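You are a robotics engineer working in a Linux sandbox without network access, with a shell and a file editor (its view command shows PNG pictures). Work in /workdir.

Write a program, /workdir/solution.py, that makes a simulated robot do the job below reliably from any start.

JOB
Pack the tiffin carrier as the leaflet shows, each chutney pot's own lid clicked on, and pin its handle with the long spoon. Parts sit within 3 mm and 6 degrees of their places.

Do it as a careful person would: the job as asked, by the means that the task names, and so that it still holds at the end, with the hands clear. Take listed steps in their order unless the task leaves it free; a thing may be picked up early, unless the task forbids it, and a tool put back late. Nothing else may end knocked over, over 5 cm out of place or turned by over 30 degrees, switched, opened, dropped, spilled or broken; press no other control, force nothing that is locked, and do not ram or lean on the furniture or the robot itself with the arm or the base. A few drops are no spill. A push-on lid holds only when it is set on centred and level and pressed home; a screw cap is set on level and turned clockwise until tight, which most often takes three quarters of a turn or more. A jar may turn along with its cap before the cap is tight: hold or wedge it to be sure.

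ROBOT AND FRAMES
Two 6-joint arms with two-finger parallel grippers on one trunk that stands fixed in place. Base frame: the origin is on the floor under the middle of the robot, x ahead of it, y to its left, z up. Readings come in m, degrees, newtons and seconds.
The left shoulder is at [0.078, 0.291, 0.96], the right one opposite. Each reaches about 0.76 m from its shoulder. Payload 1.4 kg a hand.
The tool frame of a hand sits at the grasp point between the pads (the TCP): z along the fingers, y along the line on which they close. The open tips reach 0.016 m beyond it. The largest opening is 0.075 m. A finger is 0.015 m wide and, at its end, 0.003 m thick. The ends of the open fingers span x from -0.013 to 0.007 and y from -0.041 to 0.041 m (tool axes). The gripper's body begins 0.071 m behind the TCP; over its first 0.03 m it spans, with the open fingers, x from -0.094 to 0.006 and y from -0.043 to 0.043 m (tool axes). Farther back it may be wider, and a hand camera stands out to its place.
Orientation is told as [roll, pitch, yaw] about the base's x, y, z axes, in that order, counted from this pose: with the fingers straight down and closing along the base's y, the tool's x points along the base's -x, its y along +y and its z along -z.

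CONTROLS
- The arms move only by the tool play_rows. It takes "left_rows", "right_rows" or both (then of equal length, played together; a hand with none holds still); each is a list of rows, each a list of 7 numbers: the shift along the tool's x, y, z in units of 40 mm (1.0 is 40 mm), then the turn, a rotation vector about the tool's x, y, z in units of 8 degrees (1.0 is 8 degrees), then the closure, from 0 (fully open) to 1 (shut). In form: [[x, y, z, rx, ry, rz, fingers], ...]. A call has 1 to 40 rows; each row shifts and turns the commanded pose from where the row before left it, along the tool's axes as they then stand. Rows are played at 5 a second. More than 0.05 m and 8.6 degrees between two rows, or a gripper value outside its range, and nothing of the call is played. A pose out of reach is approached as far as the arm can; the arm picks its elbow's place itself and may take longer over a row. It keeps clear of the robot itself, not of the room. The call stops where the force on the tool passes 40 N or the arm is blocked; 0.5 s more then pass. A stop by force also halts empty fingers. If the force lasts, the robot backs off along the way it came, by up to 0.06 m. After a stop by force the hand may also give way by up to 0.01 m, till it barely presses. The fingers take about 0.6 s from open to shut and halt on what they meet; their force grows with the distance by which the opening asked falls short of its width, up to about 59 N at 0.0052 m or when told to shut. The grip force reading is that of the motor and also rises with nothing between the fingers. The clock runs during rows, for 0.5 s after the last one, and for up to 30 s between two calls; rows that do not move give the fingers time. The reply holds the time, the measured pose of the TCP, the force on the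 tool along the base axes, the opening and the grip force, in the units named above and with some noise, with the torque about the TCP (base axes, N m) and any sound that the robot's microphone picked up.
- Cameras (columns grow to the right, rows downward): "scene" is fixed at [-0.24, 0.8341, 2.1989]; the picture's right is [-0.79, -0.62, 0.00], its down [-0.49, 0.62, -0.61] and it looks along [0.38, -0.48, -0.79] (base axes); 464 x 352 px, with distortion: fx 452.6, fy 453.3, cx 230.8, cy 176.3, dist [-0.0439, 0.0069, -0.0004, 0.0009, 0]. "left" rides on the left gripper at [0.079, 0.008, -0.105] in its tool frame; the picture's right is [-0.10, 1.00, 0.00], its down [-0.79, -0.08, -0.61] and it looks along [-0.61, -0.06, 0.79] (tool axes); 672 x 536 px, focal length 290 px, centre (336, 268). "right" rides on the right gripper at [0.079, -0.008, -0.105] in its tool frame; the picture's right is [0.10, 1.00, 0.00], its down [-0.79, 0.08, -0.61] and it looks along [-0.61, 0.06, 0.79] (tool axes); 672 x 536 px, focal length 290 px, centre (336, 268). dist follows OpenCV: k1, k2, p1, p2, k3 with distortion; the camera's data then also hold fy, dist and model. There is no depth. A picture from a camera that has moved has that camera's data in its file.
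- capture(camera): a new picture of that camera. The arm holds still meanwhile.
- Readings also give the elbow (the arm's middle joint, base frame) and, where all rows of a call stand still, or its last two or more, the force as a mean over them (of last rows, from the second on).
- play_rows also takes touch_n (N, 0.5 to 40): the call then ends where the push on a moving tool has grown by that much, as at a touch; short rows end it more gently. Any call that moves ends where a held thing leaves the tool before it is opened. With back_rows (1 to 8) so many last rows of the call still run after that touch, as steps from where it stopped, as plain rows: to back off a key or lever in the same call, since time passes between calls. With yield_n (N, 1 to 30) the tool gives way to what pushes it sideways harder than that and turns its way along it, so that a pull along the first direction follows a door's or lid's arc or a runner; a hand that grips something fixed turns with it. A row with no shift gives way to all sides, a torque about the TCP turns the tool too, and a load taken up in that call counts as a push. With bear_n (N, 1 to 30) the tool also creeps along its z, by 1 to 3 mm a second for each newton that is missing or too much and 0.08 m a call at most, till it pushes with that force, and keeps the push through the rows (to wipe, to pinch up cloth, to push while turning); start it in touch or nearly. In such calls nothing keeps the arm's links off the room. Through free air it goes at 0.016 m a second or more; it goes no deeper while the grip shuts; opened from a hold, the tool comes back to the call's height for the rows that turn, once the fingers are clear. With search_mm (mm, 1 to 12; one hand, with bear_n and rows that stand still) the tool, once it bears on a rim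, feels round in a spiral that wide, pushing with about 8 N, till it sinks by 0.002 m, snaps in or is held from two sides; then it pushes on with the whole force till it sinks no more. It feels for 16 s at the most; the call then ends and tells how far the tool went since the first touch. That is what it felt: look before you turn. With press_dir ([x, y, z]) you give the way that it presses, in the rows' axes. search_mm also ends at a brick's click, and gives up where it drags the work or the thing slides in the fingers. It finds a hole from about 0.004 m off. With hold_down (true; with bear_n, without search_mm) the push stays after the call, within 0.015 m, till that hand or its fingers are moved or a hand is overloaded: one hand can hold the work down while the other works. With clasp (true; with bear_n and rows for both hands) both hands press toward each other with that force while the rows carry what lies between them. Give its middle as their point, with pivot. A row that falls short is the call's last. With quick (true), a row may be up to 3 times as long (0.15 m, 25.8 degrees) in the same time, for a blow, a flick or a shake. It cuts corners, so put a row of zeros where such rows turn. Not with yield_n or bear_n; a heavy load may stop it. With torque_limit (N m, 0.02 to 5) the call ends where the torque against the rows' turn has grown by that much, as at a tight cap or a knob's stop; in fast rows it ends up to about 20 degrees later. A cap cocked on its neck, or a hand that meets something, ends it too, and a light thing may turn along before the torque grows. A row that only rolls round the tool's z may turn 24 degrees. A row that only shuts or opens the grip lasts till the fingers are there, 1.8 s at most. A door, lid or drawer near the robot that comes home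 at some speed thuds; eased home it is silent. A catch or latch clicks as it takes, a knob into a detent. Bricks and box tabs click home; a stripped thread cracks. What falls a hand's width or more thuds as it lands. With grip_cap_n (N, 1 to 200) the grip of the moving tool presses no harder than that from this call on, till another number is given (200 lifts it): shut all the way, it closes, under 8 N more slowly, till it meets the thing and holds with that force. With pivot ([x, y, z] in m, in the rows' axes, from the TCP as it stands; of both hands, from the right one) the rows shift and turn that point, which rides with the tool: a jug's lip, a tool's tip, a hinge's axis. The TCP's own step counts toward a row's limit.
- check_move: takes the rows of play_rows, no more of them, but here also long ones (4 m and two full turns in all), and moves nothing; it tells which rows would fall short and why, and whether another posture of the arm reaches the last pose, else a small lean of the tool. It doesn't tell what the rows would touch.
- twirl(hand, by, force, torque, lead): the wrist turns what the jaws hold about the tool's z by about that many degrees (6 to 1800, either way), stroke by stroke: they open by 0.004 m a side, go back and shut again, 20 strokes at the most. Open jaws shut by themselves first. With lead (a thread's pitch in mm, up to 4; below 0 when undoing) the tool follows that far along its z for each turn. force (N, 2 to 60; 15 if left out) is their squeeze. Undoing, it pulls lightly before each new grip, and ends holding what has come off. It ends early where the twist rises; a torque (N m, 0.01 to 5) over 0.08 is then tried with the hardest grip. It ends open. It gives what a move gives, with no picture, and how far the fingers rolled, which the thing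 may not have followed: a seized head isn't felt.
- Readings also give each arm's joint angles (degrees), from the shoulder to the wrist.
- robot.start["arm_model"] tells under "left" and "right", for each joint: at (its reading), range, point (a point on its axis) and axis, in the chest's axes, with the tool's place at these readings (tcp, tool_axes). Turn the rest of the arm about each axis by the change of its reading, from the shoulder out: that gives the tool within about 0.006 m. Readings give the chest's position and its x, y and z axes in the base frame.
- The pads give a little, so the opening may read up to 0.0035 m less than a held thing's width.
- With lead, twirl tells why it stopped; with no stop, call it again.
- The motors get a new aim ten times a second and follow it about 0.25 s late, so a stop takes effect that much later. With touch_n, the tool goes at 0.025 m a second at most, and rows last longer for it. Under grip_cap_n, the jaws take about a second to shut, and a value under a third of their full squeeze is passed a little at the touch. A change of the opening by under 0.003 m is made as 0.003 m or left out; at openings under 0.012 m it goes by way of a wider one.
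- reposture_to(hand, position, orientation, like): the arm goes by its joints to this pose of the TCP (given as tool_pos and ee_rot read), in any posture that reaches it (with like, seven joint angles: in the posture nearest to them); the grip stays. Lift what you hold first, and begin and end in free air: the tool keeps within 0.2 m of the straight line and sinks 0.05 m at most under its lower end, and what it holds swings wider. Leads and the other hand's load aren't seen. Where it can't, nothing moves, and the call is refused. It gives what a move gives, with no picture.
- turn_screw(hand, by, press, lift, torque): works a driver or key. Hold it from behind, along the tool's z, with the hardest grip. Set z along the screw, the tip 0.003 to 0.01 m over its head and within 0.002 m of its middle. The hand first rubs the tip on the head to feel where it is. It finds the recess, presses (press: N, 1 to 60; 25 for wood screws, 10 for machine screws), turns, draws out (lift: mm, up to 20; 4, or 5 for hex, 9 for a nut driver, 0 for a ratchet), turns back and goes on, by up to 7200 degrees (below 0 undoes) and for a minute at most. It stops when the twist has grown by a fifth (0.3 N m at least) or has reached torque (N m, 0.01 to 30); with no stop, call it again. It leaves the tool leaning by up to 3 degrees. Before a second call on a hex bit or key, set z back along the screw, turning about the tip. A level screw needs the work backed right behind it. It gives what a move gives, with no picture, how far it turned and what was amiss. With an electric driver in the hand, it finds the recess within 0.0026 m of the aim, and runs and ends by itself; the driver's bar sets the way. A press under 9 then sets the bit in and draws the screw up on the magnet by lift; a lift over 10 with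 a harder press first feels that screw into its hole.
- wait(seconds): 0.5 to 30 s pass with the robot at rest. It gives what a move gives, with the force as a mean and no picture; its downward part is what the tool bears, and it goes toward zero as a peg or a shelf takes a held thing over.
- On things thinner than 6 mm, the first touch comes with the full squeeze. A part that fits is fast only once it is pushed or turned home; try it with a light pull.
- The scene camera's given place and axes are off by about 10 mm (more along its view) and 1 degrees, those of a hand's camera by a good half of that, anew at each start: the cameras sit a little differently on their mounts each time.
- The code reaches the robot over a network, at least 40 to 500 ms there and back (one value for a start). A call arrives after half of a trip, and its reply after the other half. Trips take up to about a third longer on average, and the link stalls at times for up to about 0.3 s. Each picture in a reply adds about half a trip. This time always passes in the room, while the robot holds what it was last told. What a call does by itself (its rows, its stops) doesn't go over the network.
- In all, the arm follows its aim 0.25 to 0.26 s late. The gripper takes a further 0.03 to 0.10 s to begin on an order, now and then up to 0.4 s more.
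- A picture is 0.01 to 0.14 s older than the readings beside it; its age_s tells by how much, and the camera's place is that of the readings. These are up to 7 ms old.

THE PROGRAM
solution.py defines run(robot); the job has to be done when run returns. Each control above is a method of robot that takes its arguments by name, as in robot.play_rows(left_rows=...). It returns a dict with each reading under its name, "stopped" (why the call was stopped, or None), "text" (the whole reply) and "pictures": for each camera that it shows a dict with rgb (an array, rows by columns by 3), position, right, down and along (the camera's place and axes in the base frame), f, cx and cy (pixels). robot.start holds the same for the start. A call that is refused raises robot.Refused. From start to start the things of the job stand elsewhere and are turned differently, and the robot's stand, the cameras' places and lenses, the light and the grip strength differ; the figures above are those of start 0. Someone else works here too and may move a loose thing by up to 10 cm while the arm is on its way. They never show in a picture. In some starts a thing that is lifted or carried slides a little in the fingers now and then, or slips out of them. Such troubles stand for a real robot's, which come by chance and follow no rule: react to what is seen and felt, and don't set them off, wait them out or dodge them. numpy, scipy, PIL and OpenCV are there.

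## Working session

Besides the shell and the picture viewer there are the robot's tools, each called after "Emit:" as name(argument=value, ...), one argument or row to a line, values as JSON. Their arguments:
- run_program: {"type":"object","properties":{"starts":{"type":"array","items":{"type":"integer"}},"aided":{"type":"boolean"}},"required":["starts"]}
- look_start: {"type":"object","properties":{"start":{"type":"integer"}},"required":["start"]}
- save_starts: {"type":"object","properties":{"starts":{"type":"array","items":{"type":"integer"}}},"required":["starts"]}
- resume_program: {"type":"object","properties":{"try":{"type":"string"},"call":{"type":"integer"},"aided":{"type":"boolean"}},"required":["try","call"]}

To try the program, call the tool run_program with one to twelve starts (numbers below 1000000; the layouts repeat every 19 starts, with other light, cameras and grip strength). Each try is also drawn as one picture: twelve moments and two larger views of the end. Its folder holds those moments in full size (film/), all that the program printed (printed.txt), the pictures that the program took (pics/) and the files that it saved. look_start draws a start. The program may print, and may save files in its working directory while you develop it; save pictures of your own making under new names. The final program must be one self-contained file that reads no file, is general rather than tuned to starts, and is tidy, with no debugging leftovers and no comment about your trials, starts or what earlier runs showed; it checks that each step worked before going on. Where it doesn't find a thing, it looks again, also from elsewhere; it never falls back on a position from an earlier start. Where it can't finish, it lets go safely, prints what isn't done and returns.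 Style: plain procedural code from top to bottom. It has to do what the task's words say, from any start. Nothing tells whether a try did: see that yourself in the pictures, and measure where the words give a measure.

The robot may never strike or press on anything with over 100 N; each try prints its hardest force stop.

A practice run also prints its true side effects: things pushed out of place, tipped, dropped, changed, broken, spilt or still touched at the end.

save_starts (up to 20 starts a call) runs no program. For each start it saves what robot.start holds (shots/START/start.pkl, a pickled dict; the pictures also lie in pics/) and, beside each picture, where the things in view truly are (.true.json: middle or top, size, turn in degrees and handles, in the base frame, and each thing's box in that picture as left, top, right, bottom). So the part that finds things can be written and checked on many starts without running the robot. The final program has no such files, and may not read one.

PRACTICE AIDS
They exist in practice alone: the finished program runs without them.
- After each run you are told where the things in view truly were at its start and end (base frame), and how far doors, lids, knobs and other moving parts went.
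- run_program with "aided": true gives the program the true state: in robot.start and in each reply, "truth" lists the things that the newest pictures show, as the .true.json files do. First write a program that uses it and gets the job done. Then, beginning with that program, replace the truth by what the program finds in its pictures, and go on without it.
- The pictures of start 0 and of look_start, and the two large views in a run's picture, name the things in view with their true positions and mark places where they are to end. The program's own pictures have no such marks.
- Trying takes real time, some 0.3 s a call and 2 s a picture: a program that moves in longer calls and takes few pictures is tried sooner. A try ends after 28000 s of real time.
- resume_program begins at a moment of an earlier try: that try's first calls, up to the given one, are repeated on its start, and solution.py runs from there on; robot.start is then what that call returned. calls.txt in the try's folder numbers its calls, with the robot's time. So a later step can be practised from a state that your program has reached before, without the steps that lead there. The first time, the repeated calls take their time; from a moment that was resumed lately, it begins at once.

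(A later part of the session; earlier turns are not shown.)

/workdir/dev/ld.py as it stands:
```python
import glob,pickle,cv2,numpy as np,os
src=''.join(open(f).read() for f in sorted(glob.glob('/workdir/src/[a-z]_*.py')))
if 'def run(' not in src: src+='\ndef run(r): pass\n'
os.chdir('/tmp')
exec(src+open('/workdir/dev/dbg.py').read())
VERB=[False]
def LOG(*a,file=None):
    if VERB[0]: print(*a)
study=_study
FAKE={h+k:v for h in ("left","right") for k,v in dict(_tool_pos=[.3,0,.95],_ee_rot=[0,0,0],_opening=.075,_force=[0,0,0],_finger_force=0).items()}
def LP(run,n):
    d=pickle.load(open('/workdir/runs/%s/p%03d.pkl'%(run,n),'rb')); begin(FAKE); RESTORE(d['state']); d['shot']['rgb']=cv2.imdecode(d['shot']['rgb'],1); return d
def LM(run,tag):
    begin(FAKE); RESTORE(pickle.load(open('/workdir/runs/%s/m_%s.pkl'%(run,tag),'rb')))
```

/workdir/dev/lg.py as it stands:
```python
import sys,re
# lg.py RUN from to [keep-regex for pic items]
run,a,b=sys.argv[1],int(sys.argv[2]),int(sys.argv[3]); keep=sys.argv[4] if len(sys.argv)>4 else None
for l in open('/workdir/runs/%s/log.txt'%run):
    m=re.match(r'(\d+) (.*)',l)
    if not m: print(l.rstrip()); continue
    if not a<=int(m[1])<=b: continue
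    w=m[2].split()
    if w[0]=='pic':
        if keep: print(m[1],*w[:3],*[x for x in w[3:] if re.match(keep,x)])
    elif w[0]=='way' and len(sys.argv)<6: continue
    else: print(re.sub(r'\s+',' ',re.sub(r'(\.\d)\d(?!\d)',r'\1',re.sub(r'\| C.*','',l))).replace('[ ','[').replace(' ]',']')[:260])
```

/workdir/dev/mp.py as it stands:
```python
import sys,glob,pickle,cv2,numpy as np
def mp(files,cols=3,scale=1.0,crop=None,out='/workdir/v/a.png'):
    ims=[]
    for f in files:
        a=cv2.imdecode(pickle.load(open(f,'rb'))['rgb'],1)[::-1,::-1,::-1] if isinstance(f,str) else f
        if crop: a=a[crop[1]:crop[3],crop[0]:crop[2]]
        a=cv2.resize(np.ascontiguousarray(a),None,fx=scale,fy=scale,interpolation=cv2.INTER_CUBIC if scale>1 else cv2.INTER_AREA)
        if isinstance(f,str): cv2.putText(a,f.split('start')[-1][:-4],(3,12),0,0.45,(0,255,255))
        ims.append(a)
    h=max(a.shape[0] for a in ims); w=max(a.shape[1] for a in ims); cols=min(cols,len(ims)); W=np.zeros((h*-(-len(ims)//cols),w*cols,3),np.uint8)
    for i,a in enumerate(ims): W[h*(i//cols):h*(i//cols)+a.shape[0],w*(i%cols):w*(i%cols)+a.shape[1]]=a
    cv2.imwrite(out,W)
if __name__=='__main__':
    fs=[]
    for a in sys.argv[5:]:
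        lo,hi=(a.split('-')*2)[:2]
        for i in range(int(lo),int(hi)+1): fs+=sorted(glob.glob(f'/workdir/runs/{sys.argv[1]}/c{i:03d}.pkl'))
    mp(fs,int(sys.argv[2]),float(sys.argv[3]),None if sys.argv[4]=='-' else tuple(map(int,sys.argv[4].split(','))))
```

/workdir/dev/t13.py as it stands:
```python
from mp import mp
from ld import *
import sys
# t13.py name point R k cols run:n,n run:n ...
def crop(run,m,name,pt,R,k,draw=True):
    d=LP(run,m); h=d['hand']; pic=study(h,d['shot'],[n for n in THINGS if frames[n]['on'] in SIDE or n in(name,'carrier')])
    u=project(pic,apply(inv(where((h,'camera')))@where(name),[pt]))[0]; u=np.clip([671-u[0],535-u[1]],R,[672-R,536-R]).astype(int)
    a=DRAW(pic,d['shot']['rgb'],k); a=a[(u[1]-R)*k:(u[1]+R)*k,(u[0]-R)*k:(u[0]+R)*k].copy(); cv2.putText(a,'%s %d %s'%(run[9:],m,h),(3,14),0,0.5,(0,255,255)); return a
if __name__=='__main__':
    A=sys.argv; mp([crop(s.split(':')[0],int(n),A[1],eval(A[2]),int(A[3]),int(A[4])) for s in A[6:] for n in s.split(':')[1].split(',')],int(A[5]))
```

Emit:
run_program(
  starts=[57,58,59,60,61,62,63,64,65,66],
  aided=true,
)

```text
start 57: the program ran to its end; ended at 318 s after 139 calls; force stops 0; side effects: none; picture: runs/023_start57/film.png
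truly, at the start (base frame, m): tiffin carrier middle [0.554, 0.008, 0.826], turned -104.0 degrees; idli middle [0.449, -0.188, 0.753], turned -88.0 degrees; idli middle [0.452, -0.264, 0.753], turned -88.0 degrees; idli middle [0.455, -0.34, 0.753], turned -88.0 degrees; idli middle [0.459, -0.416, 0.753], turned -88.0 degrees; steel tier middle [0.425, 0.367, 0.767], turned -88.0 degrees; steel tier middle [0.591, 0.372, 0.767], turned -88.0 degrees; mint chutney pot middle [0.553, 0.253, 0.757], turned -88.0 degrees; tomato chutney pot middle [0.555, 0.177, 0.757], turned -88.0 degrees; vada middle [0.536, -0.203, 0.754], turned -88.0 degrees; vada middle [0.54, -0.298, 0.754], turned -88.0 degrees; vada middle [0.544, -0.393, 0.754], turned -88.0 degrees; tiffin lid middle [0.43, 0.211, 0.757], turned -88.0 degrees; carrying handle middle [0.632, -0.294, 0.777], turned -88.0 degrees; long tiffin spoon middle [0.387, -0.304, 0.754], turned -88.0 degrees; green pot lid middle [0.633, 0.256, 0.749], turned -88.0 degrees
truly, at the end (base frame, m): tiffin carrier middle [0.399, -0.017, 0.826], turned -70.0 degrees; idli middle [0.449, -0.188, 0.753], turned -88.0 degrees; idli middle [0.452, -0.264, 0.753], turned -88.0 degrees; idli middle [0.455, -0.34, 0.753], turned -88.0 degrees; idli middle [0.393, -0.051, 0.754], turned -33.0 degrees; steel tier middle [0.425, 0.367, 0.767], turned -88.0 degrees; steel tier middle [0.591, 0.372, 0.767], turned -88.0 degrees; mint chutney pot middle [0.553, 0.253, 0.757], turned -88.0 degrees; tomato chutney pot middle [0.555, 0.177, 0.757], turned -88.0 degrees; vada middle [0.536, -0.203, 0.754], turned -88.0 degrees; vada middle [0.54, -0.298, 0.754], turned -88.0 degrees; vada middle [0.544, -0.393, 0.754], turned -88.0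 degrees; tiffin lid middle [0.43, 0.211, 0.757], turned -88.0 degrees; carrying handle middle [0.632, -0.294, 0.777], turned -88.0 degrees; long tiffin spoon middle [0.387, -0.304, 0.754], turned -88.0 degrees; green pot lid middle [0.633, 0.256, 0.749], turned -88.0 degrees
{'second idli': 0.7124578984523641, 'first vada': 0.708122452840065, 'lid': 0.09666941555732267, 'spoon': 0.5074551856787183}
Mishap: stopped in row 1 (right hand): the held thing left the tool; the commanded pose is now the measured one
Mishap: stopped in row 3 (right hand): the held thing left the tool; the commanded pose is now the measured one
Mishap: the fingers missed the first idli
Not in place: first idli, second idli, third idli, fourth idli, first tier, red pot, green pot, red cap, green cap, second tier, first vada, second vada, third vada, lid, handle, spoon
real 336 cpu 42 pics 62

start 58: the program ran to its end; ended at 2911 s after 1114 calls; force stops 0; side effects: none; picture: runs/023_start58/film.png
truly, at the start (base frame, m): tiffin carrier middle [0.532, -0.016, 0.826], turned -95.0 degrees; idli middle [0.452, -0.166, 0.753], turned -90.0 degrees; idli middle [0.452, -0.242, 0.753], turned -90.0 degrees; idli middle [0.452, -0.318, 0.753], turned -90.0 degrees; idli middle [0.452, -0.394, 0.753], turned -90.0 degrees; steel tier middle [0.421, 0.347, 0.767], turned -90.0 degrees; steel tier middle [0.587, 0.346, 0.767], turned -90.0 degrees; mint chutney pot middle [0.545, 0.228, 0.757], turned -90.0 degrees; tomato chutney pot middle [0.544, 0.152, 0.757], turned -90.0 degrees; vada middle [0.538, -0.185, 0.754], turned -90.0 degrees; vada middle [0.538, -0.28, 0.754], turned -90.0 degrees; vada middle [0.538, -0.375, 0.754], turned -90.0 degrees; tiffin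 lid middle [0.42, 0.191, 0.757], turned -90.0 degrees; carrying handle middle [0.63, -0.28, 0.777], turned -90.0 degrees; long tiffin spoon middle [0.385, -0.279, 0.754], turned -90.0 degrees; green pot lid middle [0.625, 0.228, 0.749], turned -90.0 degrees
truly, at the end (base frame, m): tiffin carrier middle [0.408, 0.02, 0.826], turned -77.0 degrees; steel tier middle [0.408, 0.02, 0.845], turned -131.0 degrees; steel tier middle [0.408, 0.019, 0.804], turned -136.0 degrees; tiffin lid middle [0.408, 0.02, 0.876], turned -115.0 degrees; carrying handle middle [0.686, -0.147, 0.763], turned -105.0 degrees; long tiffin spoon middle [0.385, -0.279, 0.754], turned -90.0 degrees; brown tray middle [0.505, 0.268, 0.747], turned -90.0 degrees; purple tray middle [0.52, -0.28, 0.747], turned -90.0 degrees; dishcloth middle [0.556, -0.596, 0.759], its own corners [[0.515, -0.574, 0.741], [0.511, -0.653, 0.747], [0.653, -0.644, 0.742], [0.7, -0.521, 0.741]], 27% lying open
{'third idli': 0.7642620020266837, 'second vada': 0.16493501850805, 'green cap': 0.23180459631610678, 'handle': 0.46310072979595834}
Mishap: something was moved during the work on the carrier
Mishap: something was moved during the work on the carrier
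Mishap: dropped
Mishap: dropped
Mishap: dropped
Mishap: dropped
Mishap: the handle cannot be found
Mishap: the handle cannot be found
Mishap: the handle cannot be found
Mishap: the handle cannot be found
Mishap: the handle cannot be found
Not in place: handle, spoon
real 2938 cpu 823 pics 402

start 59: the program ran to its end; ended at 576 s after 256 calls; force stops 0; side effects: none; picture: runs/023_start59/film.png
truly, at the start (base frame, m): tiffin carrier middle [0.544, 0.004, 0.826], turned -93.0 degrees; idli middle [0.453, -0.169, 0.753], turned -91.0 degrees; idli middle [0.452, -0.245, 0.753], turned -91.0 degrees; idli middle [0.451, -0.321, 0.753], turned -91.0 degrees; idli middle [0.449, -0.397, 0.753], turned -91.0 degrees; steel tier middle [0.423, 0.376, 0.767], turned -93.0 degrees; steel tier middle [0.589, 0.368, 0.767], turned -93.0 degrees; mint chutney pot middle [0.542, 0.253, 0.757], turned -93.0 degrees; tomato chutney pot middle [0.538, 0.177, 0.757], turned -93.0 degrees; vada middle [0.539, -0.189, 0.754], turned -91.0 degrees; vada middle [0.537, -0.284, 0.754], turned -91.0 degrees; vada middle [0.536, -0.379, 0.754], turned -91.0 degrees; tiffin lid middle [0.416, 0.22, 0.757], turned -93.0 degrees; carrying handle middle [0.629, -0.286, 0.777], turned -91.0 degrees; long tiffin spoon middle [0.384, -0.28, 0.754], turned -91.0 degrees; green pot lid middle [0.622, 0.249, 0.749], turned -93.0 degrees
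truly, at the end (base frame, m): tiffin carrier middle [0.415, 0.016, 0.826], turned -76.0 degrees; idli middle [0.382, 0.033, 0.753], turned -156.0 degrees; idli middle [0.445, -0.007, 0.753], turned -116.0 degrees; idli middle [0.394, -0.019, 0.753], turned -57.0 degrees; idli middle [0.439, 0.05, 0.753], turned -29.0 degrees; steel tier middle [0.423, 0.376, 0.767], turned -93.0 degrees; steel tier middle [0.589, 0.368, 0.767], turned -93.0 degrees; mint chutney pot middle [0.542, 0.253, 0.757], turned -93.0 degrees; tomato chutney pot middle [0.538, 0.177, 0.757], turned -93.0 degrees; vada middle [0.539, -0.189, 0.754], turned -91.0 degrees; vada middle [0.537, -0.284, 0.754], turned -91.0 degrees; vada middle [0.536, -0.379, 0.754], turned -91.0 degrees; tiffin lid middle [0.416, 0.22, 0.757], turned -93.0 degrees; carrying handle middle [0.629, -0.286, 0.777], turned -91.0 degrees; long tiffin spoon middle [0.384, -0.28, 0.754], turned -91.0 degrees; green pot lid middle [0.622, 0.249, 0.749], turned -93.0 degrees
{'third idli': 0.15482190712660931, 'second vada': 0.5705102122854789, 'green cap': 0.8531031575247979, 'spoon': 0.7320136439443997}
Mishap: something was moved during the work on the third idli
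Mishap: dropped
Mishap: stopped in row 1 (right hand): the held thing left the tool; the commanded pose is now the measured one
Mishap: stopped in row 7 (right hand): the held thing left the tool; the commanded pose is now the measured one
Mishap: stopped in row 1 (right hand): the held thing left the tool; the commanded pose is now the measured one
Not in place: fourth idli, first tier, red pot, green pot, red cap, green cap, second tier, first vada, second vada, third vada, lid, handle, spoon
real 568 cpu 68 pics 92

start 60: the program ran to its end; ended at 1737 s after 885 calls; force stops 0; side effects: none; picture: runs/023_start60/film.png
truly, at the start (base frame, m): tiffin carrier middle [0.524, 0.052, 0.826], turned -84.0 degrees; idli middle [0.447, -0.106, 0.753], turned -87.0 degrees; idli middle [0.45, -0.182, 0.753], turned -87.0 degrees; idli middle [0.453, -0.258, 0.753], turned -87.0 degrees; idli middle [0.457, -0.334, 0.753], turned -87.0 degrees; steel tier middle [0.438, 0.419, 0.767], turned -91.0 degrees; steel tier middle [0.604, 0.417, 0.767], turned -91.0 degrees; mint chutney pot middle [0.561, 0.3, 0.757], turned -91.0 degrees; tomato chutney pot middle [0.56, 0.224, 0.757], turned -91.0 degrees; vada middle [0.533, -0.121, 0.754], turned -87.0 degrees; vada middle [0.538, -0.216, 0.754], turned -87.0 degrees; vada middle [0.542, -0.311, 0.754], turned -87.0 degrees; tiffin lid middle [0.437, 0.263, 0.757], turned -91.0 degrees; carrying handle middle [0.629, -0.212, 0.777], turned -87.0 degrees; long tiffin spoon middle [0.385, -0.222, 0.754], turned -87.0 degrees; green pot lid middle [0.641, 0.299, 0.749], turned -91.0 degrees
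truly, at the end (base frame, m): tiffin carrier middle [0.406, 0.042, 0.826], turned -81.0 degrees; steel tier middle [0.406, 0.043, 0.804], turned 142.0 degrees; steel tier middle [0.406, 0.043, 0.845], turned -98.0 degrees; tiffin lid middle [0.406, 0.042, 0.876], turned -163.0 degrees; carrying handle middle [0.406, 0.041, 0.905], turned -81.0 degrees; long tiffin spoon middle [0.41, 0.023, 0.897], turned -81.0 degrees; brown tray middle [0.521, 0.34, 0.747], turned -91.0 degrees; purple tray middle [0.52, -0.217, 0.747], turned -87.0 degrees; dishcloth middle [0.556, -0.546, 0.759], its own corners [[0.515, -0.524, 0.741], [0.511, -0.603, 0.747], [0.653, -0.594, 0.742], [0.7, -0.471, 0.741]], 27% lying open
{'third idli': 0.5550983893321739, 'second vada': 0.9522543265218578, 'lid': 0.7455978617981327, 'spoon': 0.48132169980389194}
Mishap: dropped
Mishap: stopped in row 3 (right hand): the held thing left the tool; the commanded pose is now the measured one
Mishap: stopped in row 4 (right hand): the held thing left the tool; the commanded pose is now the measured one
Mishap: dropped
Mishap: the fingers missed the second vada
Mishap: dropped
Mishap: dropped
The carrier is packed and pinned.
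real 1825 cpu 214 pics 265

start 61: the program ran to its end; ended at 892 s after 373 calls; force stops 0; side effects: none; picture: runs/023_start61/film.png
truly, at the start (base frame, m): tiffin carrier middle [0.531, 0.003, 0.826], turned -90.0 degrees; idli middle [0.441, -0.157, 0.753], turned -86.0 degrees; idli middle [0.447, -0.233, 0.753], turned -86.0 degrees; idli middle [0.452, -0.309, 0.753], turned -86.0 degrees; idli middle [0.457, -0.385, 0.753], turned -86.0 degrees; steel tier middle [0.418, 0.341, 0.767], turned -88.0 degrees; steel tier middle [0.584, 0.348, 0.767], turned -88.0 degrees; mint chutney pot middle [0.547, 0.228, 0.757], turned -88.0 degrees; tomato chutney pot middle [0.55, 0.152, 0.757], turned -88.0 degrees; vada middle [0.528, -0.17, 0.754], turned -86.0 degrees; vada middle [0.535, -0.265, 0.754], turned -86.0 degrees; vada middle [0.542, -0.359, 0.754], turned -86.0 degrees; tiffin lid middle [0.424, 0.185, 0.757], turned -88.0 degrees; carrying handle middle [0.627, -0.258, 0.777], turned -86.0 degrees; long tiffin spoon middle [0.382, -0.274, 0.754], turned -86.0 degrees; green pot lid middle [0.627, 0.232, 0.749], turned -88.0 degrees
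truly, at the end (base frame, m): tiffin carrier middle [0.401, 0.001, 0.826], turned -80.0 degrees; idli middle [0.38, -0.029, 0.753], turned -123.0 degrees; idli middle [0.37, 0.023, 0.753], turned -159.0 degrees; idli middle [0.431, -0.021, 0.753], turned -98.0 degrees; idli middle [0.423, 0.032, 0.753], turned -23.0 degrees; steel tier middle [0.418, 0.341, 0.767], turned -88.0 degrees; steel tier middle [0.584, 0.348, 0.767], turned -88.0 degrees; mint chutney pot middle [0.547, 0.228, 0.757], turned -88.0 degrees; tomato chutney pot middle [0.55, 0.152, 0.757], turned -88.0 degrees; vada middle [0.528, -0.17, 0.754], turned -86.0 degrees; vada middle [0.535, -0.265, 0.754], turned -86.0 degrees; vada middle [0.542, -0.359, 0.754], turned -86.0 degrees; tiffin lid middle [0.424, 0.185, 0.757], turned -88.0 degrees; carrying handle middle [0.627, -0.258, 0.777], turned -86.0 degrees; long tiffin spoon middle [0.382, -0.274, 0.754], turned -86.0 degrees; green pot lid middle [0.627, 0.232, 0.749], turned -88.0 degrees
{'first idli': 0.6441043455267695, 'first vada': 0.3990494564325832, 'green cap': 0.6015524560655374, 'spoon': 0.3532755049502035}
Mishap: dropped
Mishap: something is in the right hand's way
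Not in place: second idli, fourth idli, first tier, red pot, green pot, red cap, green cap, second tier, first vada, second vada, third vada, lid, handle, spoon
real 827 cpu 89 pics 128

start 62: the program ran to its end; ended at 2395 s after 1022 calls; force stops 0; side effects: tc tier1 on the floor; picture: runs/023_start62/film.png
truly, at the start (base frame, m): tiffin carrier middle [0.563, 0.006, 0.826], turned -85.0 degrees; idli middle [0.452, -0.166, 0.753], turned -90.0 degrees; idli middle [0.452, -0.242, 0.753], turned -90.0 degrees; idli middle [0.452, -0.318, 0.753], turned -90.0 degrees; idli middle [0.452, -0.394, 0.753], turned -90.0 degrees; steel tier middle [0.434, 0.37, 0.767], turned -92.0 degrees; steel tier middle [0.6, 0.365, 0.767], turned -92.0 degrees; mint chutney pot middle [0.554, 0.248, 0.757], turned -92.0 degrees; tomato chutney pot middle [0.552, 0.172, 0.757], turned -92.0 degrees; vada middle [0.538, -0.185, 0.754], turned -90.0 degrees; vada middle [0.538, -0.28, 0.754], turned -90.0 degrees; vada middle [0.538, -0.375, 0.754], turned -90.0 degrees; tiffin lid middle [0.429, 0.214, 0.757], turned -92.0 degrees; carrying handle middle [0.63, -0.28, 0.777], turned -90.0 degrees; long tiffin spoon middle [0.385, -0.279, 0.754], turned -90.0 degrees; green pot lid middle [0.634, 0.246, 0.749], turned -92.0 degrees
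truly, at the end (base frame, m): tiffin carrier middle [0.399, 0.003, 0.826], turned -79.0 degrees; steel tier middle [0.441, 0.137, 0.023], turned -51.0 degrees; steel tier middle [0.4, 0.002, 0.804], turned -124.0 degrees; tomato chutney pot middle [0.428, 0.008, 0.798], turned -72.0 degrees; vada middle [0.538, -0.185, 0.754], turned -90.0 degrees; vada middle [0.538, -0.282, 0.754], turned -89.0 degrees; vada middle [0.538, -0.375, 0.754], turned -90.0 degrees; tiffin lid middle [0.429, 0.214, 0.757], turned -92.0 degrees; carrying handle middle [0.63, -0.28, 0.777], turned -90.0 degrees; long tiffin spoon middle [0.385, -0.279, 0.754], turned -90.0 degrees; green pot lid middle [0.369, -0.004, 0.809], turned -77.0 degrees; red pot lid middle [0.428, 0.008, 0.809], turned -88.0 degrees; purple tray middle [0.52, -0.28, 0.747], turned -90.0 degrees; brown tray middle [0.515, 0.289, 0.747], turned -92.0 degrees; dishcloth middle [0.556, -0.597, 0.759], its own corners [[0.514, -0.574, 0.741], [0.511, -0.653, 0.747], [0.653, -0.644, 0.742], [0.7, -0.522, 0.741]], 27% lying open
{'first idli': 0.4942495978875452, 'second vada': 0.38958904912760894, 'second tier': 0.787035786627535, 'handle': 0.5540839214469566}
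Mishap: dropped
Mishap: something is in the right hand's way
Mishap: dropped
Mishap: the second tier cannot be found
Mishap: the second tier cannot be found
Mishap: the second tier cannot be found
Mishap: the second tier cannot be found
Mishap: the second tier cannot be found
Not in place: second tier, first vada, second vada, third vada, lid, handle, spoon
real 2177 cpu 379 pics 364

start 63: the program ran to its end; ended at 609 s after 292 calls; force stops 0; side effects: none; picture: runs/023_start63/film.png
truly, at the start (base frame, m): tiffin carrier middle [0.554, 0.0, 0.826], turned -110.0 degrees; idli middle [0.45, -0.165, 0.753], turned -89.0 degrees; idli middle [0.451, -0.241, 0.753], turned -89.0 degrees; idli middle [0.453, -0.317, 0.753], turned -89.0 degrees; idli middle [0.454, -0.393, 0.753], turned -89.0 degrees; steel tier middle [0.426, 0.363, 0.767], turned -88.0 degrees; steel tier middle [0.592, 0.37, 0.767], turned -88.0 degrees; mint chutney pot middle [0.554, 0.251, 0.757], turned -88.0 degrees; tomato chutney pot middle [0.558, 0.175, 0.757], turned -88.0 degrees; vada middle [0.536, -0.182, 0.754], turned -89.0 degrees; vada middle [0.538, -0.277, 0.754], turned -89.0 degrees; vada middle [0.54, -0.372, 0.754], turned -89.0 degrees; tiffin lid middle [0.432, 0.207, 0.757], turned -88.0 degrees; carrying handle middle [0.63, -0.275, 0.777], turned -89.0 degrees; long tiffin spoon middle [0.385, -0.279, 0.754], turned -89.0 degrees; green pot lid middle [0.634, 0.254, 0.749], turned -88.0 degrees
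truly, at the end (base frame, m): tiffin carrier middle [0.403, 0.0, 0.826], turned -80.0 degrees; idli middle [0.373, 0.021, 0.753], turned -158.0 degrees; idli middle [0.379, -0.031, 0.753], turned -57.0 degrees; idli middle [0.432, -0.022, 0.753], turned -97.0 degrees; idli middle [0.42, 0.039, 0.753], turned -43.0 degrees; steel tier middle [0.426, 0.363, 0.767], turned -88.0 degrees; steel tier middle [0.592, 0.37, 0.767], turned -88.0 degrees; mint chutney pot middle [0.554, 0.251, 0.757], turned -88.0 degrees; tomato chutney pot middle [0.558, 0.175, 0.757], turned -88.0 degrees; vada middle [0.536, -0.182, 0.754], turned -89.0 degrees; vada middle [0.538, -0.277, 0.754], turned -89.0 degrees; vada middle [0.54, -0.372, 0.754], turned -89.0 degrees; tiffin lid middle [0.432, 0.207, 0.757], turned -88.0 degrees; carrying handle middle [0.63, -0.275, 0.777], turned -89.0 degrees; long tiffin spoon middle [0.385, -0.279, 0.754], turned -89.0 degrees; green pot lid middle [0.634, 0.254, 0.749], turned -88.0 degrees
{'first idli': 0.0630895450378428, 'second vada': 0.3603733299838296, 'lid': 0.7944386424924215, 'spoon': 0.6638577103867344}
Mishap: dropped
Mishap: something is in the right hand's way
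Mishap: something is in the right hand's way
Mishap: something is in the right hand's way
Mishap: stopped in row 1 (right hand): the held thing left the tool; the commanded pose is now the measured one
Mishap: stopped in row 1 (right hand): the held thing left the tool; the commanded pose is now the measured one
Not in place: first idli, fourth idli, first tier, red pot, green pot, red cap, green cap, second tier, first vada, second vada, third vada, lid, handle, spoon
real 621 cpu 82 pics 106

start 64: the program ran to its end; ended at 2136 s after 832 calls; force stops 0; side effects: tc tier2 on the floor; picture: runs/023_start64/film.png
truly, at the start (base frame, m): tiffin carrier middle [0.538, 0.052, 0.826], turned -94.0 degrees; idli middle [0.443, -0.109, 0.753], turned -86.0 degrees; idli middle [0.448, -0.184, 0.753], turned -86.0 degrees; idli middle [0.453, -0.26, 0.753], turned -86.0 degrees; idli middle [0.458, -0.336, 0.753], turned -86.0 degrees; steel tier middle [0.426, 0.418, 0.767], turned -93.0 degrees; steel tier middle [0.592, 0.409, 0.767], turned -93.0 degrees; mint chutney pot middle [0.544, 0.293, 0.757], turned -93.0 degrees; tomato chutney pot middle [0.539, 0.217, 0.757], turned -93.0 degrees; vada middle [0.53, -0.122, 0.754], turned -86.0 degrees; vada middle [0.536, -0.217, 0.754], turned -86.0 degrees; vada middle [0.542, -0.312, 0.754], turned -86.0 degrees; tiffin lid middle [0.418, 0.262, 0.757], turned -93.0 degrees; carrying handle middle [0.628, -0.211, 0.777], turned -86.0 degrees; long tiffin spoon middle [0.384, -0.225, 0.754], turned -86.0 degrees; green pot lid middle [0.623, 0.289, 0.749], turned -93.0 degrees
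truly, at the end (base frame, m): tiffin carrier middle [0.39, 0.041, 0.826], turned -89.0 degrees; steel tier middle [0.391, 0.041, 0.804], turned 104.0 degrees; steel tier middle [0.308, 0.008, 0.023], turned -156.0 degrees; vada middle [0.53, -0.122, 0.754], turned -86.0 degrees; vada middle [0.536, -0.217, 0.754], turned -86.0 degrees; vada middle [0.542, -0.312, 0.754], turned -86.0 degrees; tiffin lid middle [0.418, 0.262, 0.757], turned -93.0 degrees; carrying handle middle [0.628, -0.211, 0.777], turned -86.0 degrees; long tiffin spoon middle [0.384, -0.225, 0.754], turned -86.0 degrees; green pot lid middle [0.359, 0.04, 0.809], turned -109.0 degrees; red pot lid middle [0.418, 0.042, 0.809], turned -124.0 degrees; brown tray middle [0.506, 0.335, 0.747], turned -93.0 degrees; purple tray middle [0.518, -0.218, 0.747], turned -86.0 degrees; dishcloth middle [0.556, -0.546, 0.759], its own corners [[0.515, -0.524, 0.741], [0.511, -0.603, 0.747], [0.653, -0.594, 0.742], [0.7, -0.471, 0.741]], 27% lying open
{'first idli': 0.3258488552516815, 'first vada': 0.26081525967592484, 'second tier': 0.8087720085652415, 'handle': 0.5319929820658315}
Mishap: dropped
Mishap: something is in the right hand's way
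Mishap: the first tier is not where it was carried to
Mishap: something was moved during the work on the red cap
Mishap: dropped
Mishap: the second tier cannot be found
Mishap: the second tier cannot be found
Mishap: the second tier cannot be found
Mishap: the second tier cannot be found
Mishap: the second tier cannot be found
Not in place: second tier, first vada, second vada, third vada, lid, handle, spoon
real 2013 cpu 368 pics 320

start 65: the program ran to its end; ended at 308 s after 157 calls; force stops 0; side effects: none; picture: runs/023_start65/film.png
truly, at the start (base frame, m): tiffin carrier middle [0.516, 0.049, 0.826], turned -91.0 degrees; idli middle [0.444, -0.1, 0.753], turned -87.0 degrees; idli middle [0.447, -0.176, 0.753], turned -87.0 degrees; idli middle [0.451, -0.252, 0.753], turned -87.0 degrees; idli middle [0.454, -0.327, 0.753], turned -87.0 degrees; steel tier middle [0.422, 0.42, 0.767], turned -87.0 degrees; steel tier middle [0.588, 0.428, 0.767], turned -87.0 degrees; mint chutney pot middle [0.552, 0.308, 0.757], turned -87.0 degrees; tomato chutney pot middle [0.556, 0.232, 0.757], turned -87.0 degrees; vada middle [0.531, -0.115, 0.754], turned -87.0 degrees; vada middle [0.535, -0.21, 0.754], turned -87.0 degrees; vada middle [0.539, -0.305, 0.754], turned -87.0 degrees; tiffin lid middle [0.43, 0.264, 0.757], turned -87.0 degrees; carrying handle middle [0.627, -0.205, 0.777], turned -87.0 degrees; long tiffin spoon middle [0.382, -0.216, 0.754], turned -87.0 degrees; green pot lid middle [0.632, 0.313, 0.749], turned -87.0 degrees
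truly, at the end (base frame, m): tiffin carrier middle [0.405, 0.047, 0.826], turned -80.0 degrees; idli middle [0.391, 0.033, 0.754], turned -56.0 degrees; idli middle [0.447, -0.176, 0.753], turned -87.0 degrees; idli middle [0.451, -0.252, 0.753], turned -87.0 degrees; idli middle [0.454, -0.327, 0.753], turned -87.0 degrees; steel tier middle [0.422, 0.42, 0.767], turned -87.0 degrees; steel tier middle [0.588, 0.428, 0.767], turned -87.0 degrees; mint chutney pot middle [0.552, 0.308, 0.757], turned -87.0 degrees; tomato chutney pot middle [0.556, 0.232, 0.757], turned -87.0 degrees; vada middle [0.531, -0.115, 0.754], turned -87.0 degrees; vada middle [0.535, -0.21, 0.754], turned -87.0 degrees; vada middle [0.539, -0.305, 0.754], turned -87.0 degrees; tiffin lid middle [0.43, 0.264, 0.757], turned -87.0 degrees; carrying handle middle [0.627, -0.205, 0.777], turned -87.0 degrees; long tiffin spoon middle [0.382, -0.216, 0.754], turned -87.0 degrees; green pot lid middle [0.632, 0.313, 0.749], turned -87.0 degrees
{'first idli': 0.9942479734049051, 'first vada': 0.32632855572929265, 'lid': 0.08063566526717457, 'spoon': 0.46229656183113355}
Mishap: dropped
Mishap: something is in the right hand's way
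Mishap: something is in the right hand's way
Mishap: something is in the right hand's way
Mishap: something is in the right hand's way
Not in place: first idli, second idli, third idli, fourth idli, first tier, red pot, green pot, red cap, green cap, second tier, first vada, second vada, third vada, lid, handle, spoon
real 318 cpu 33 pics 59

start 66: the program ran to its end; ended at 2387 s after 904 calls; force stops 0; side effects: tc tier2 on the floor; picture: runs/023_start66/film.png
truly, at the start (base frame, m): tiffin carrier middle [0.507, 0.107, 0.826], turned -114.0 degrees; idli middle [0.4, -0.078, 0.753], turned -88.0 degrees; idli middle [0.402, -0.154, 0.753], turned -88.0 degrees; idli middle [0.404, -0.23, 0.753], turned -88.0 degrees; idli middle [0.407, -0.306, 0.753], turned -88.0 degrees; steel tier middle [0.387, 0.478, 0.767], turned -91.0 degrees; steel tier middle [0.553, 0.475, 0.767], turned -91.0 degrees; mint chutney pot middle [0.509, 0.357, 0.757], turned -91.0 degrees; tomato chutney pot middle [0.507, 0.281, 0.757], turned -91.0 degrees; vada middle [0.486, -0.094, 0.754], turned -88.0 degrees; vada middle [0.489, -0.189, 0.754], turned -88.0 degrees; vada middle [0.492, -0.284, 0.754], turned -88.0 degrees; tiffin lid middle [0.384, 0.322, 0.757], turned -91.0 degrees; carrying handle middle [0.581, -0.186, 0.777], turned -88.0 degrees; long tiffin spoon middle [0.336, -0.192, 0.754], turned -88.0 degrees; green pot lid middle [0.588, 0.356, 0.749], turned -91.0 degrees
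truly, at the end (base frame, m): tiffin carrier middle [0.354, 0.078, 0.826], turned -80.0 degrees; steel tier middle [0.355, 0.078, 0.804], turned 141.0 degrees; steel tier middle [0.357, 0.091, 0.068], turned -26.0 degrees; tomato chutney pot middle [0.384, 0.084, 0.798], turned -78.0 degrees; vada middle [0.486, -0.094, 0.754], turned -88.0 degrees; vada middle [0.489, -0.189, 0.754], turned -88.0 degrees; vada middle [0.492, -0.284, 0.754], turned -88.0 degrees; tiffin lid middle [0.384, 0.322, 0.757], turned -91.0 degrees; carrying handle middle [0.581, -0.186, 0.777], turned -88.0 degrees; long tiffin spoon middle [0.336, -0.192, 0.754], turned -88.0 degrees; green pot lid middle [0.324, 0.073, 0.809], turned -110.0 degrees; red pot lid middle [0.384, 0.084, 0.809], turned -102.0 degrees; brown tray middle [0.469, 0.398, 0.747], turned -91.0 degrees; purple tray middle [0.471, -0.19, 0.747], turned -88.0 degrees; dishcloth middle [0.506, -0.496, 0.759], its own corners [[0.465, -0.474, 0.741], [0.461, -0.553, 0.747], [0.603, -0.544, 0.742], [0.65, -0.421, 0.741]], 27% lying open
{'first idli': 0.7249597657377552, 'second vada': 0.192724748659162, 'second tier': 0.8746590639813236, 'handle': 0.08915919907044832}
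Mishap: dropped
Mishap: dropped
Mishap: the second tier cannot be found
Mishap: the second tier cannot be found
Mishap: the second tier cannot be found
Mishap: the second tier cannot be found
Mishap: the second tier cannot be found
Not in place: second tier, first vada, second vada, third vada, lid, handle, spoon
real 2162 cpu 380 pics 336
```

```bash
cd /workdir/dev; python3 lg.py 023_start57 60 140 'fiid' | grep -v "travel\| way \|pic " | cut -c1-170
```

```text
64 settle right 0 [0.6 0.2 -0.6] [0.1 -0.1 0.0] 
65 grip right 0.0 3.5 -> 43.7 4.7 
67 in hand first idli [0.4 -0.0 -1.8] [-0.2 -0.2 -0.1] 
67 release first idli [-3. -5. 120.] 0.3 [] 
70 CHECK top fiid true(14.5 -14.9 91.4 t6) mine(15.0 -14.6 91.1 t6.2) 
83 settle right 11 [0.5 -0.4 0.2 0.5 -0.4 0.2] [-0.0 -0.1 -0.0] 
84 CHECK lined up fiid true(25.5 -27.1 10.4 t6) mine(25.8 -26.3 10.9 t5.1) 
85 grip right 49.6 200 -> 49.8 0.0 
86 CHECK opened fiid true(26.7 -26.3 4.4 t0) mine(26.4 -26.2 3.7 t0.0) 
92 CHECK inspected fiid true(28.8 -25.7 3.4 t0) mine(28.5 -25.9 3.7 t0.0) 
92 ===== first idli clock 216.6 cpu 32 
92 STEP first idli 2 
92 grip plan first idli right style/gap,spare x2 [0. 0. -10. 5.3 15.2 5.3 13.5] 
93 grip right 50.8 200 -> 49.8 0.1 
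100 settle right 3 [0.7 0.3 1.5] [0.1 -0.0 -0.0] 
102 settle right 0 [0.2 -0.5 0.6] [-0.1 -0.1 -0.2] 
103 grip right 0.0 3.5 -> 39.3 2.2 
103 in hand first idli [-0.9 -0. 3.6] [-0.4 -0.2 0.1] 
103 release first idli [0. 0. 116.] 0.2 [1] 
104 !! stopped in row 1 (right hand): the held thing left the tool; the commanded pose is now the measured one ['stopped in row 1 (right hand): the held thing left the to
104 MISHAP stopped in row 1 (right hand): the held thing left the tool; the commanded pose is now the measured one 
104 STEP first idli 3 
105 grip right 0.0 3.5 -> 24.0 2.2 
106 !! stopped in row 3 (right hand): the held thing left the tool; the commanded pose is now the measured one ['stopped in row 3 (right hand): the held thing left the to
106 MISHAP stopped in row 3 (right hand): the held thing left the tool; the commanded pose is now the measured one 
106 STEP first idli 4 
108 grip right 75.0 200 -> 75.0 0.0 
110 MOVED carrier 0.2 3 
114 SOUGHT first idli [381.5 -47.9 748.9] [-27.4 18.0 0.6] carrier ('first idli', 0.6, 0.6, 4) 
114 CHECK found fiid true(29.0 -19.8 3.4 t0) mine(24.1 -17.8 6.8 t32.7) 
114 STEP first idli 5 
114 grip plan first idli right style/gap,spare x2 [0. 35. 10. 4.8 26.9 -1.5 50.8] 
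115 grip right 50.8 200 -> 51.0 0.1 
123 settle right 4 [-0.2 0.0 -0.0] [-0.0 -0.0 0.0] 
126 settle right 1 [-0.2 -1.0 0.0] [0.1 0.1 -0.1] 
127 grip right 0.0 3.5 -> 0.0 45.0 
128 grip right 50.8 200 -> 50.5 0.0 
128 MISHAP the fingers missed the first idli 
128 STEP first idli 6 
130 grip right 75.0 200 -> 74.5 0.1 
138 SOUGHT first idli [391.1 -50.4 752.1] [-46.6 23.9 1.4] carrier ('first idli', 0.7, 0.9, 4) 
138 CHECK found fiid true(30.0 -17.0 4.4 t0) mine(27.4 -8.5 7.7 t52.3) 
139 ===== end clock 317.9 cpu 42 
```

```bash
cd /workdir/dev; python3 lg.py 023_start65 55 160 'fiid' | grep -v "travel\| way \|pic \|grip right" | cut -c1-170
```

```text
55 CHECK opened 
57 ===== carrier clock 128.2 cpu 19 
57 STEP first idli 1 
58 grip plan first idli right style/gap,spare x2 [0. 0. 0. 23.5 21.5 3.5 10.3] 
65 settle right 1 [-0.6 -0.1 -0.2] [0.0 0.1 0.0] 
68 in hand first idli [0.3 -0.1 -0.1] [-0.0 -0.6 -0.1] 
68 release first idli [-2. -5. 108.] 0.3 [] 
70 MISHAP forced drop first idli [385. 12. 101.] rel [16. -20.] 
72 CHECK dropped fiid NOTRUTH mine(14.2 -19.7 101.5) 
72 MISHAP lies [([0.386, 0.019, 0.754], 0)] 
72 MISHAP dropped 
72 STEP first idli 2 
76 MOVED carrier 0.6 1 
80 SOUGHT first idli [383.9 9.4 744.2] [-13.8 21.2 0.0] carrier ('first idli', 0.6, 0.4, 4) 
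80 CHECK found fiid true(19.7 -19.9 3.4 t0) mine(18.1 -16.2 3.2 t25.3) 
80 STEP first idli 3 
80 grip plan first idli right style/gap,spare x2 [0. 40. 10. 1.5 35.5 -1.3 43.8] 
85 MOVED first idli 0.2 3 
90 settle right 5 [0.1 -0.2 -1.3] [0.0 0.0 -0.1] 
92 MOVED first idli 0.1 3 
94 STEP first idli 4 
95 grip plan first idli right style/gap,spare x2 [0. 40. 0. -1.7 23.1 -1.1 28.3] 
98 MOVED carrier 0.2 1 
109 settle right 9 [0.5 0.5 4.1] [0.1 -0.1 0.0] 
113 STEP first idli 5 
114 grip plan first idli right style/gap,spare x2 [0. 40. 0. -1.7 20.5 -1.1 28.5] 
129 settle right 10 [0.2 -0.6 4.4] [-0.0 -0.1 0.0] 
133 STEP first idli 6 
134 grip plan first idli right style/gap,spare x2 [0. 40. 0. -1.7 20.5 -1.1 28.5] 
150 settle right 11 [-0.2 -0.4 4.9] [-0.0 0.0 0.1] 
157 ===== end clock 307.6 cpu 33 
```

```bash
cd /workdir/dev; cat > t32.py <<'EOF'
import re,sys,glob
# t32.py RUNNO : outcome of each repeated food step
for d in sorted(glob.glob('/workdir/runs/%s_*'%sys.argv[1])):
    for b in re.split(r'\n(?=\d+ STEP )',open(d+'/log.txt').read())[1:]:
        m=re.match(r'(\d+) STEP (\w+) (idli|vada|pot) (\d+)',b); p=re.search(r'grip plan .*\[(.*)\]',b)
        if not m or not p or m[4]=='1': continue
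        k=m[2][:2]+m[3][:2]; v=[float(x) for x in p[1].split()]
        if v[3]>12 and 'all' not in sys.argv: continue
        g=re.search(r'grip \w+ 0.0 \S+ -> (\S+)',b); h=re.search(r'in hand .*?\[(.*?)\]',b); mi=re.search(r'MISHAP (.*)',b)
        t=[re.search(r'CHECK %s.* %s true\((\S+) (\S+)'%(w,k),b) for w in ('lined up','opened','inspected')]
        print(d[-2:],m[1],k,m[4],'lean/tilt',v[1:3],'gaps',v[3],v[5],'op',g and g[1],'dz',h and h[1].split()[-1],*['(%s %s)'%(x[1],x[2]) for x in t if x],mi[1][:22] if mi else '')
EOF
python3 t32.py 023; python3 t13.py carrier "[0,0,20]" 80 2 4 023_start65:24,25,26 023_start57:33,34,35,40,42
```

```text
57 92 fiid 2 lean/tilt [0.0, -10.0] gaps 5.3 5.3 op 39.3 dz 3.6 stopped in row 1 (righ
57 114 fiid 5 lean/tilt [35.0, 10.0] gaps 4.8 -1.5 op 0.0 dz None the fingers missed the
58 139 seid 2 lean/tilt [5.0, -5.0] gaps 2.3 3.0 op 42.5 dz -0.57 (-25.9 -27.0) (-26.1 -28.0) (-26.2 -27.9) 
58 243 foid 2 lean/tilt [35.0, 5.0] gaps 1.2 2.1 op 43.3 dz -0.55 (-26.0 24.7) (-26.0 24.7) (-25.9 24.7) 
58 325 repo 2 lean/tilt [25.0, 0.0] gaps 10.2 9.3 op 42.2 dz -1.4 (-0.1 29.8) (-0.3 28.9) (-0.3 28.9) 
58 537 fiva 2 lean/tilt [5.0, 0.0] gaps 4.2 4.5 op 50.2 dz -0.91 (28.8 -17.2) (28.8 -17.2) (28.8 -17.2) 
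58 632 thva 2 lean/tilt [30.0, 0.0] gaps 5.9 6.6 op 49.5 dz -1.8 (-0.6 32.0) (-0.6 32.0) (-0.6 32.0) 
59 202 foid 2 lean/tilt [25.0, 10.0] gaps 1.6 2.5 op 42.8 dz -0.34 stopped in row 1 (righ
59 222 foid 4 lean/tilt [40.0, 10.0] gaps 1.1 2.1 op 39.6 dz 2.48 stopped in row 7 (righ
60 203 foid 2 lean/tilt [35.0, 10.0] gaps 2.2 1.6 op 40.8 dz 1.19 stopped in row 3 (righ
60 232 fiid 2 lean/tilt [5.0, 5.0] gaps 2.3 1.3 op 42.4 dz -0.62 (27.3 -27.3) (27.3 -27.3) (26.3 -27.2) 
60 257 fiid 3 lean/tilt [5.0, 5.0] gaps 1.7 1.3 op 42.4 dz -0.05 (26.4 -26.2) (26.4 -26.2) (26.4 -26.2) 
60 372 grpo 2 lean/tilt [5.0, 0.0] gaps 9.4 10.8 op 42.4 dz -0.72 (0.4 -31.4) (0.4 -31.4) (0.4 -31.4) 
60 555 seva 3 lean/tilt [35.0, -5.0] gaps 2.4 5.2 op 18.7 dz None the fingers missed the
60 578 seva 5 lean/tilt [40.0, -10.0] gaps 3.3 2.2 op 50.7 dz 0.71 (-25.9 -17.4) (-26.8 -17.2) (-26.7 -16.2) 
60 639 thva 2 lean/tilt [30.0, 0.0] gaps 5.5 6.6 op 49.1 dz 0.12 (0.5 30.3) (-0.5 30.4) (-0.5 30.4) 
61 87 fiid 3 lean/tilt [40.0, 0.0] gaps -1.2 -1.1 op 42.1 dz -1.73 something is in the ri
61 194 seid 2 lean/tilt [5.0, -5.0] gaps 3.0 3.0 op 41.6 dz 0.27 (-25.9 -25.9) (-25.9 -25.9) (-25.9 -25.9) 
61 216 seid 3 lean/tilt [5.0, -5.0] gaps 2.3 3.0 op 42.7 dz -0.1 (-24.9 -26.1) (-24.9 -26.1) (-24.9 -26.0) 
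61 241 seid 4 lean/tilt [5.0, -5.0] gaps 2.0 3.0 op 43.2 dz -0.26 (-26.8 -25.8) (-26.7 -24.8) (-26.9 -25.7) 
61 299 seid 5 lean/tilt [-10.0, -5.0] gaps 2.4 2.4 op 43.7 dz 1.17 (-25.8 -25.9) (-25.0 -27.1) (-25.1 -27.0) 
61 348 seid 6 lean/tilt [-10.0, -5.0] gaps 3.4 2.4 op 43.2 dz 0.84 (-26.9 -25.7) (-27.0 -26.7) (-27.1 -26.7) 
62 83 fiid 3 lean/tilt [40.0, 0.0] gaps 5.5 -1.1 op 43.3 dz 0.12 something is in the ri
62 170 seid 2 lean/tilt [5.0, -5.0] gaps 2.6 3.0 op 42.2 dz 0.2 (-25.3 -26.8) (-25.3 -26.8) (-25.3 -26.8) 
62 194 seid 3 lean/tilt [5.0, -5.0] gaps 1.5 3.0 op 42.9 dz 0.26 (-25.3 -26.8) (-25.3 -26.8) (-25.3 -26.8) 
62 220 seid 4 lean/tilt [5.0, -5.0] gaps 2.5 3.0 op 42.7 dz -0.63 (-25.3 -26.8) (-26.3 -26.7) (-26.3 -26.7) 
62 246 seid 5 lean/tilt [5.0, -5.0] gaps 2.2 3.0 op 42.0 dz -0.11 (-27.3 -26.5) (-27.3 -26.5) (-27.3 -26.5) 
62 300 seid 6 lean/tilt [-5.0, 0.0] gaps 2.0 1.6 op 42.7 dz -1.01 (-25.9 -24.7) (-25.9 -24.7) (-25.9 -24.7) 
62 359 foid 2 lean/tilt [20.0, 5.0] gaps 1.0 1.0 op 43.6 dz -0.51 (-25.9 25.1) (-26.8 25.3) (-26.8 25.3) 
62 452 repo 2 lean/tilt [25.0, 0.0] gaps 9.9 9.8 op 41.8 dz 0.47 (-0.6 29.6) (-0.6 29.6) (-0.6 29.6) 
63 104 fiid 4 lean/tilt [-5.0, -10.0] gaps 5.6 6.1 op None dz None something is in the ri
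63 111 fiid 5 lean/tilt [-5.0, -10.0] gaps 5.7 6.1 op None dz None something is in the ri
63 119 fiid 6 lean/tilt [-5.0, -10.0] gaps 5.7 6.1 op None dz None something is in the ri
63 156 seid 2 lean/tilt [5.0, -5.0] gaps 2.5 3.0 op 42.0 dz -2.42 (-26.0 -25.8) (-26.0 -25.8) (-26.0 -25.8) 
63 234 foid 2 lean/tilt [25.0, 10.0] gaps 1.3 1.9 op 42.5 dz 0.03 stopped in row 1 (righ
63 248 foid 3 lean/tilt [25.0, 10.0] gaps 1.6 1.7 op 36.5 dz 0.12 (-30.6 27.0) stopped in row 1 (righ
64 81 fiid 3 lean/tilt [5.0, 0.0] gaps 7.6 4.9 op 42.2 dz -0.29 (23.6 -27.5) (27.9 -26.2) (27.9 -26.2) 
64 189 foid 2 lean/tilt [30.0, -10.0] gaps 1.0 2.0 op None dz None something is in the ri
65 80 fiid 3 lean/tilt [40.0, 10.0] gaps 1.5 -1.3 op None dz None something is in the ri
65 94 fiid 4 lean/tilt [40.0, 0.0] gaps -1.7 -1.1 op None dz None something is in the ri
65 113 fiid 5 lean/tilt [40.0, 0.0] gaps -1.7 -1.1 op None dz None something is in the ri
65 133 fiid 6 lean/tilt [40.0, 0.0] gaps -1.7 -1.1 op None dz None something is in the ri
66 81 fiid 3 lean/tilt [0.0, 0.0] gaps 1.6 3.5 op 42.2 dz 1.42 (25.9 -25.9) (27.2 -24.1) (27.2 -24.1) 
66 112 fiid 4 lean/tilt [0.0, -10.0] gaps 4.6 5.2 op 43.7 dz -0.51 (24.8 -25.8) (24.8 -25.8) (25.9 -25.0) 
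66 222 foid 2 lean/tilt [30.0, -10.0] gaps 1.3 1.7 op 42.9 dz -0.03 (-26.7 27.1) (-25.7 26.9) (-25.7 26.1) 
66 304 repo 2 lean/tilt [25.0, 0.0] gaps 9.4 10.0 op 42.2 dz -0.37 (-0.8 28.6) (-0.8 28.6) (-0.8 28.6) 
```

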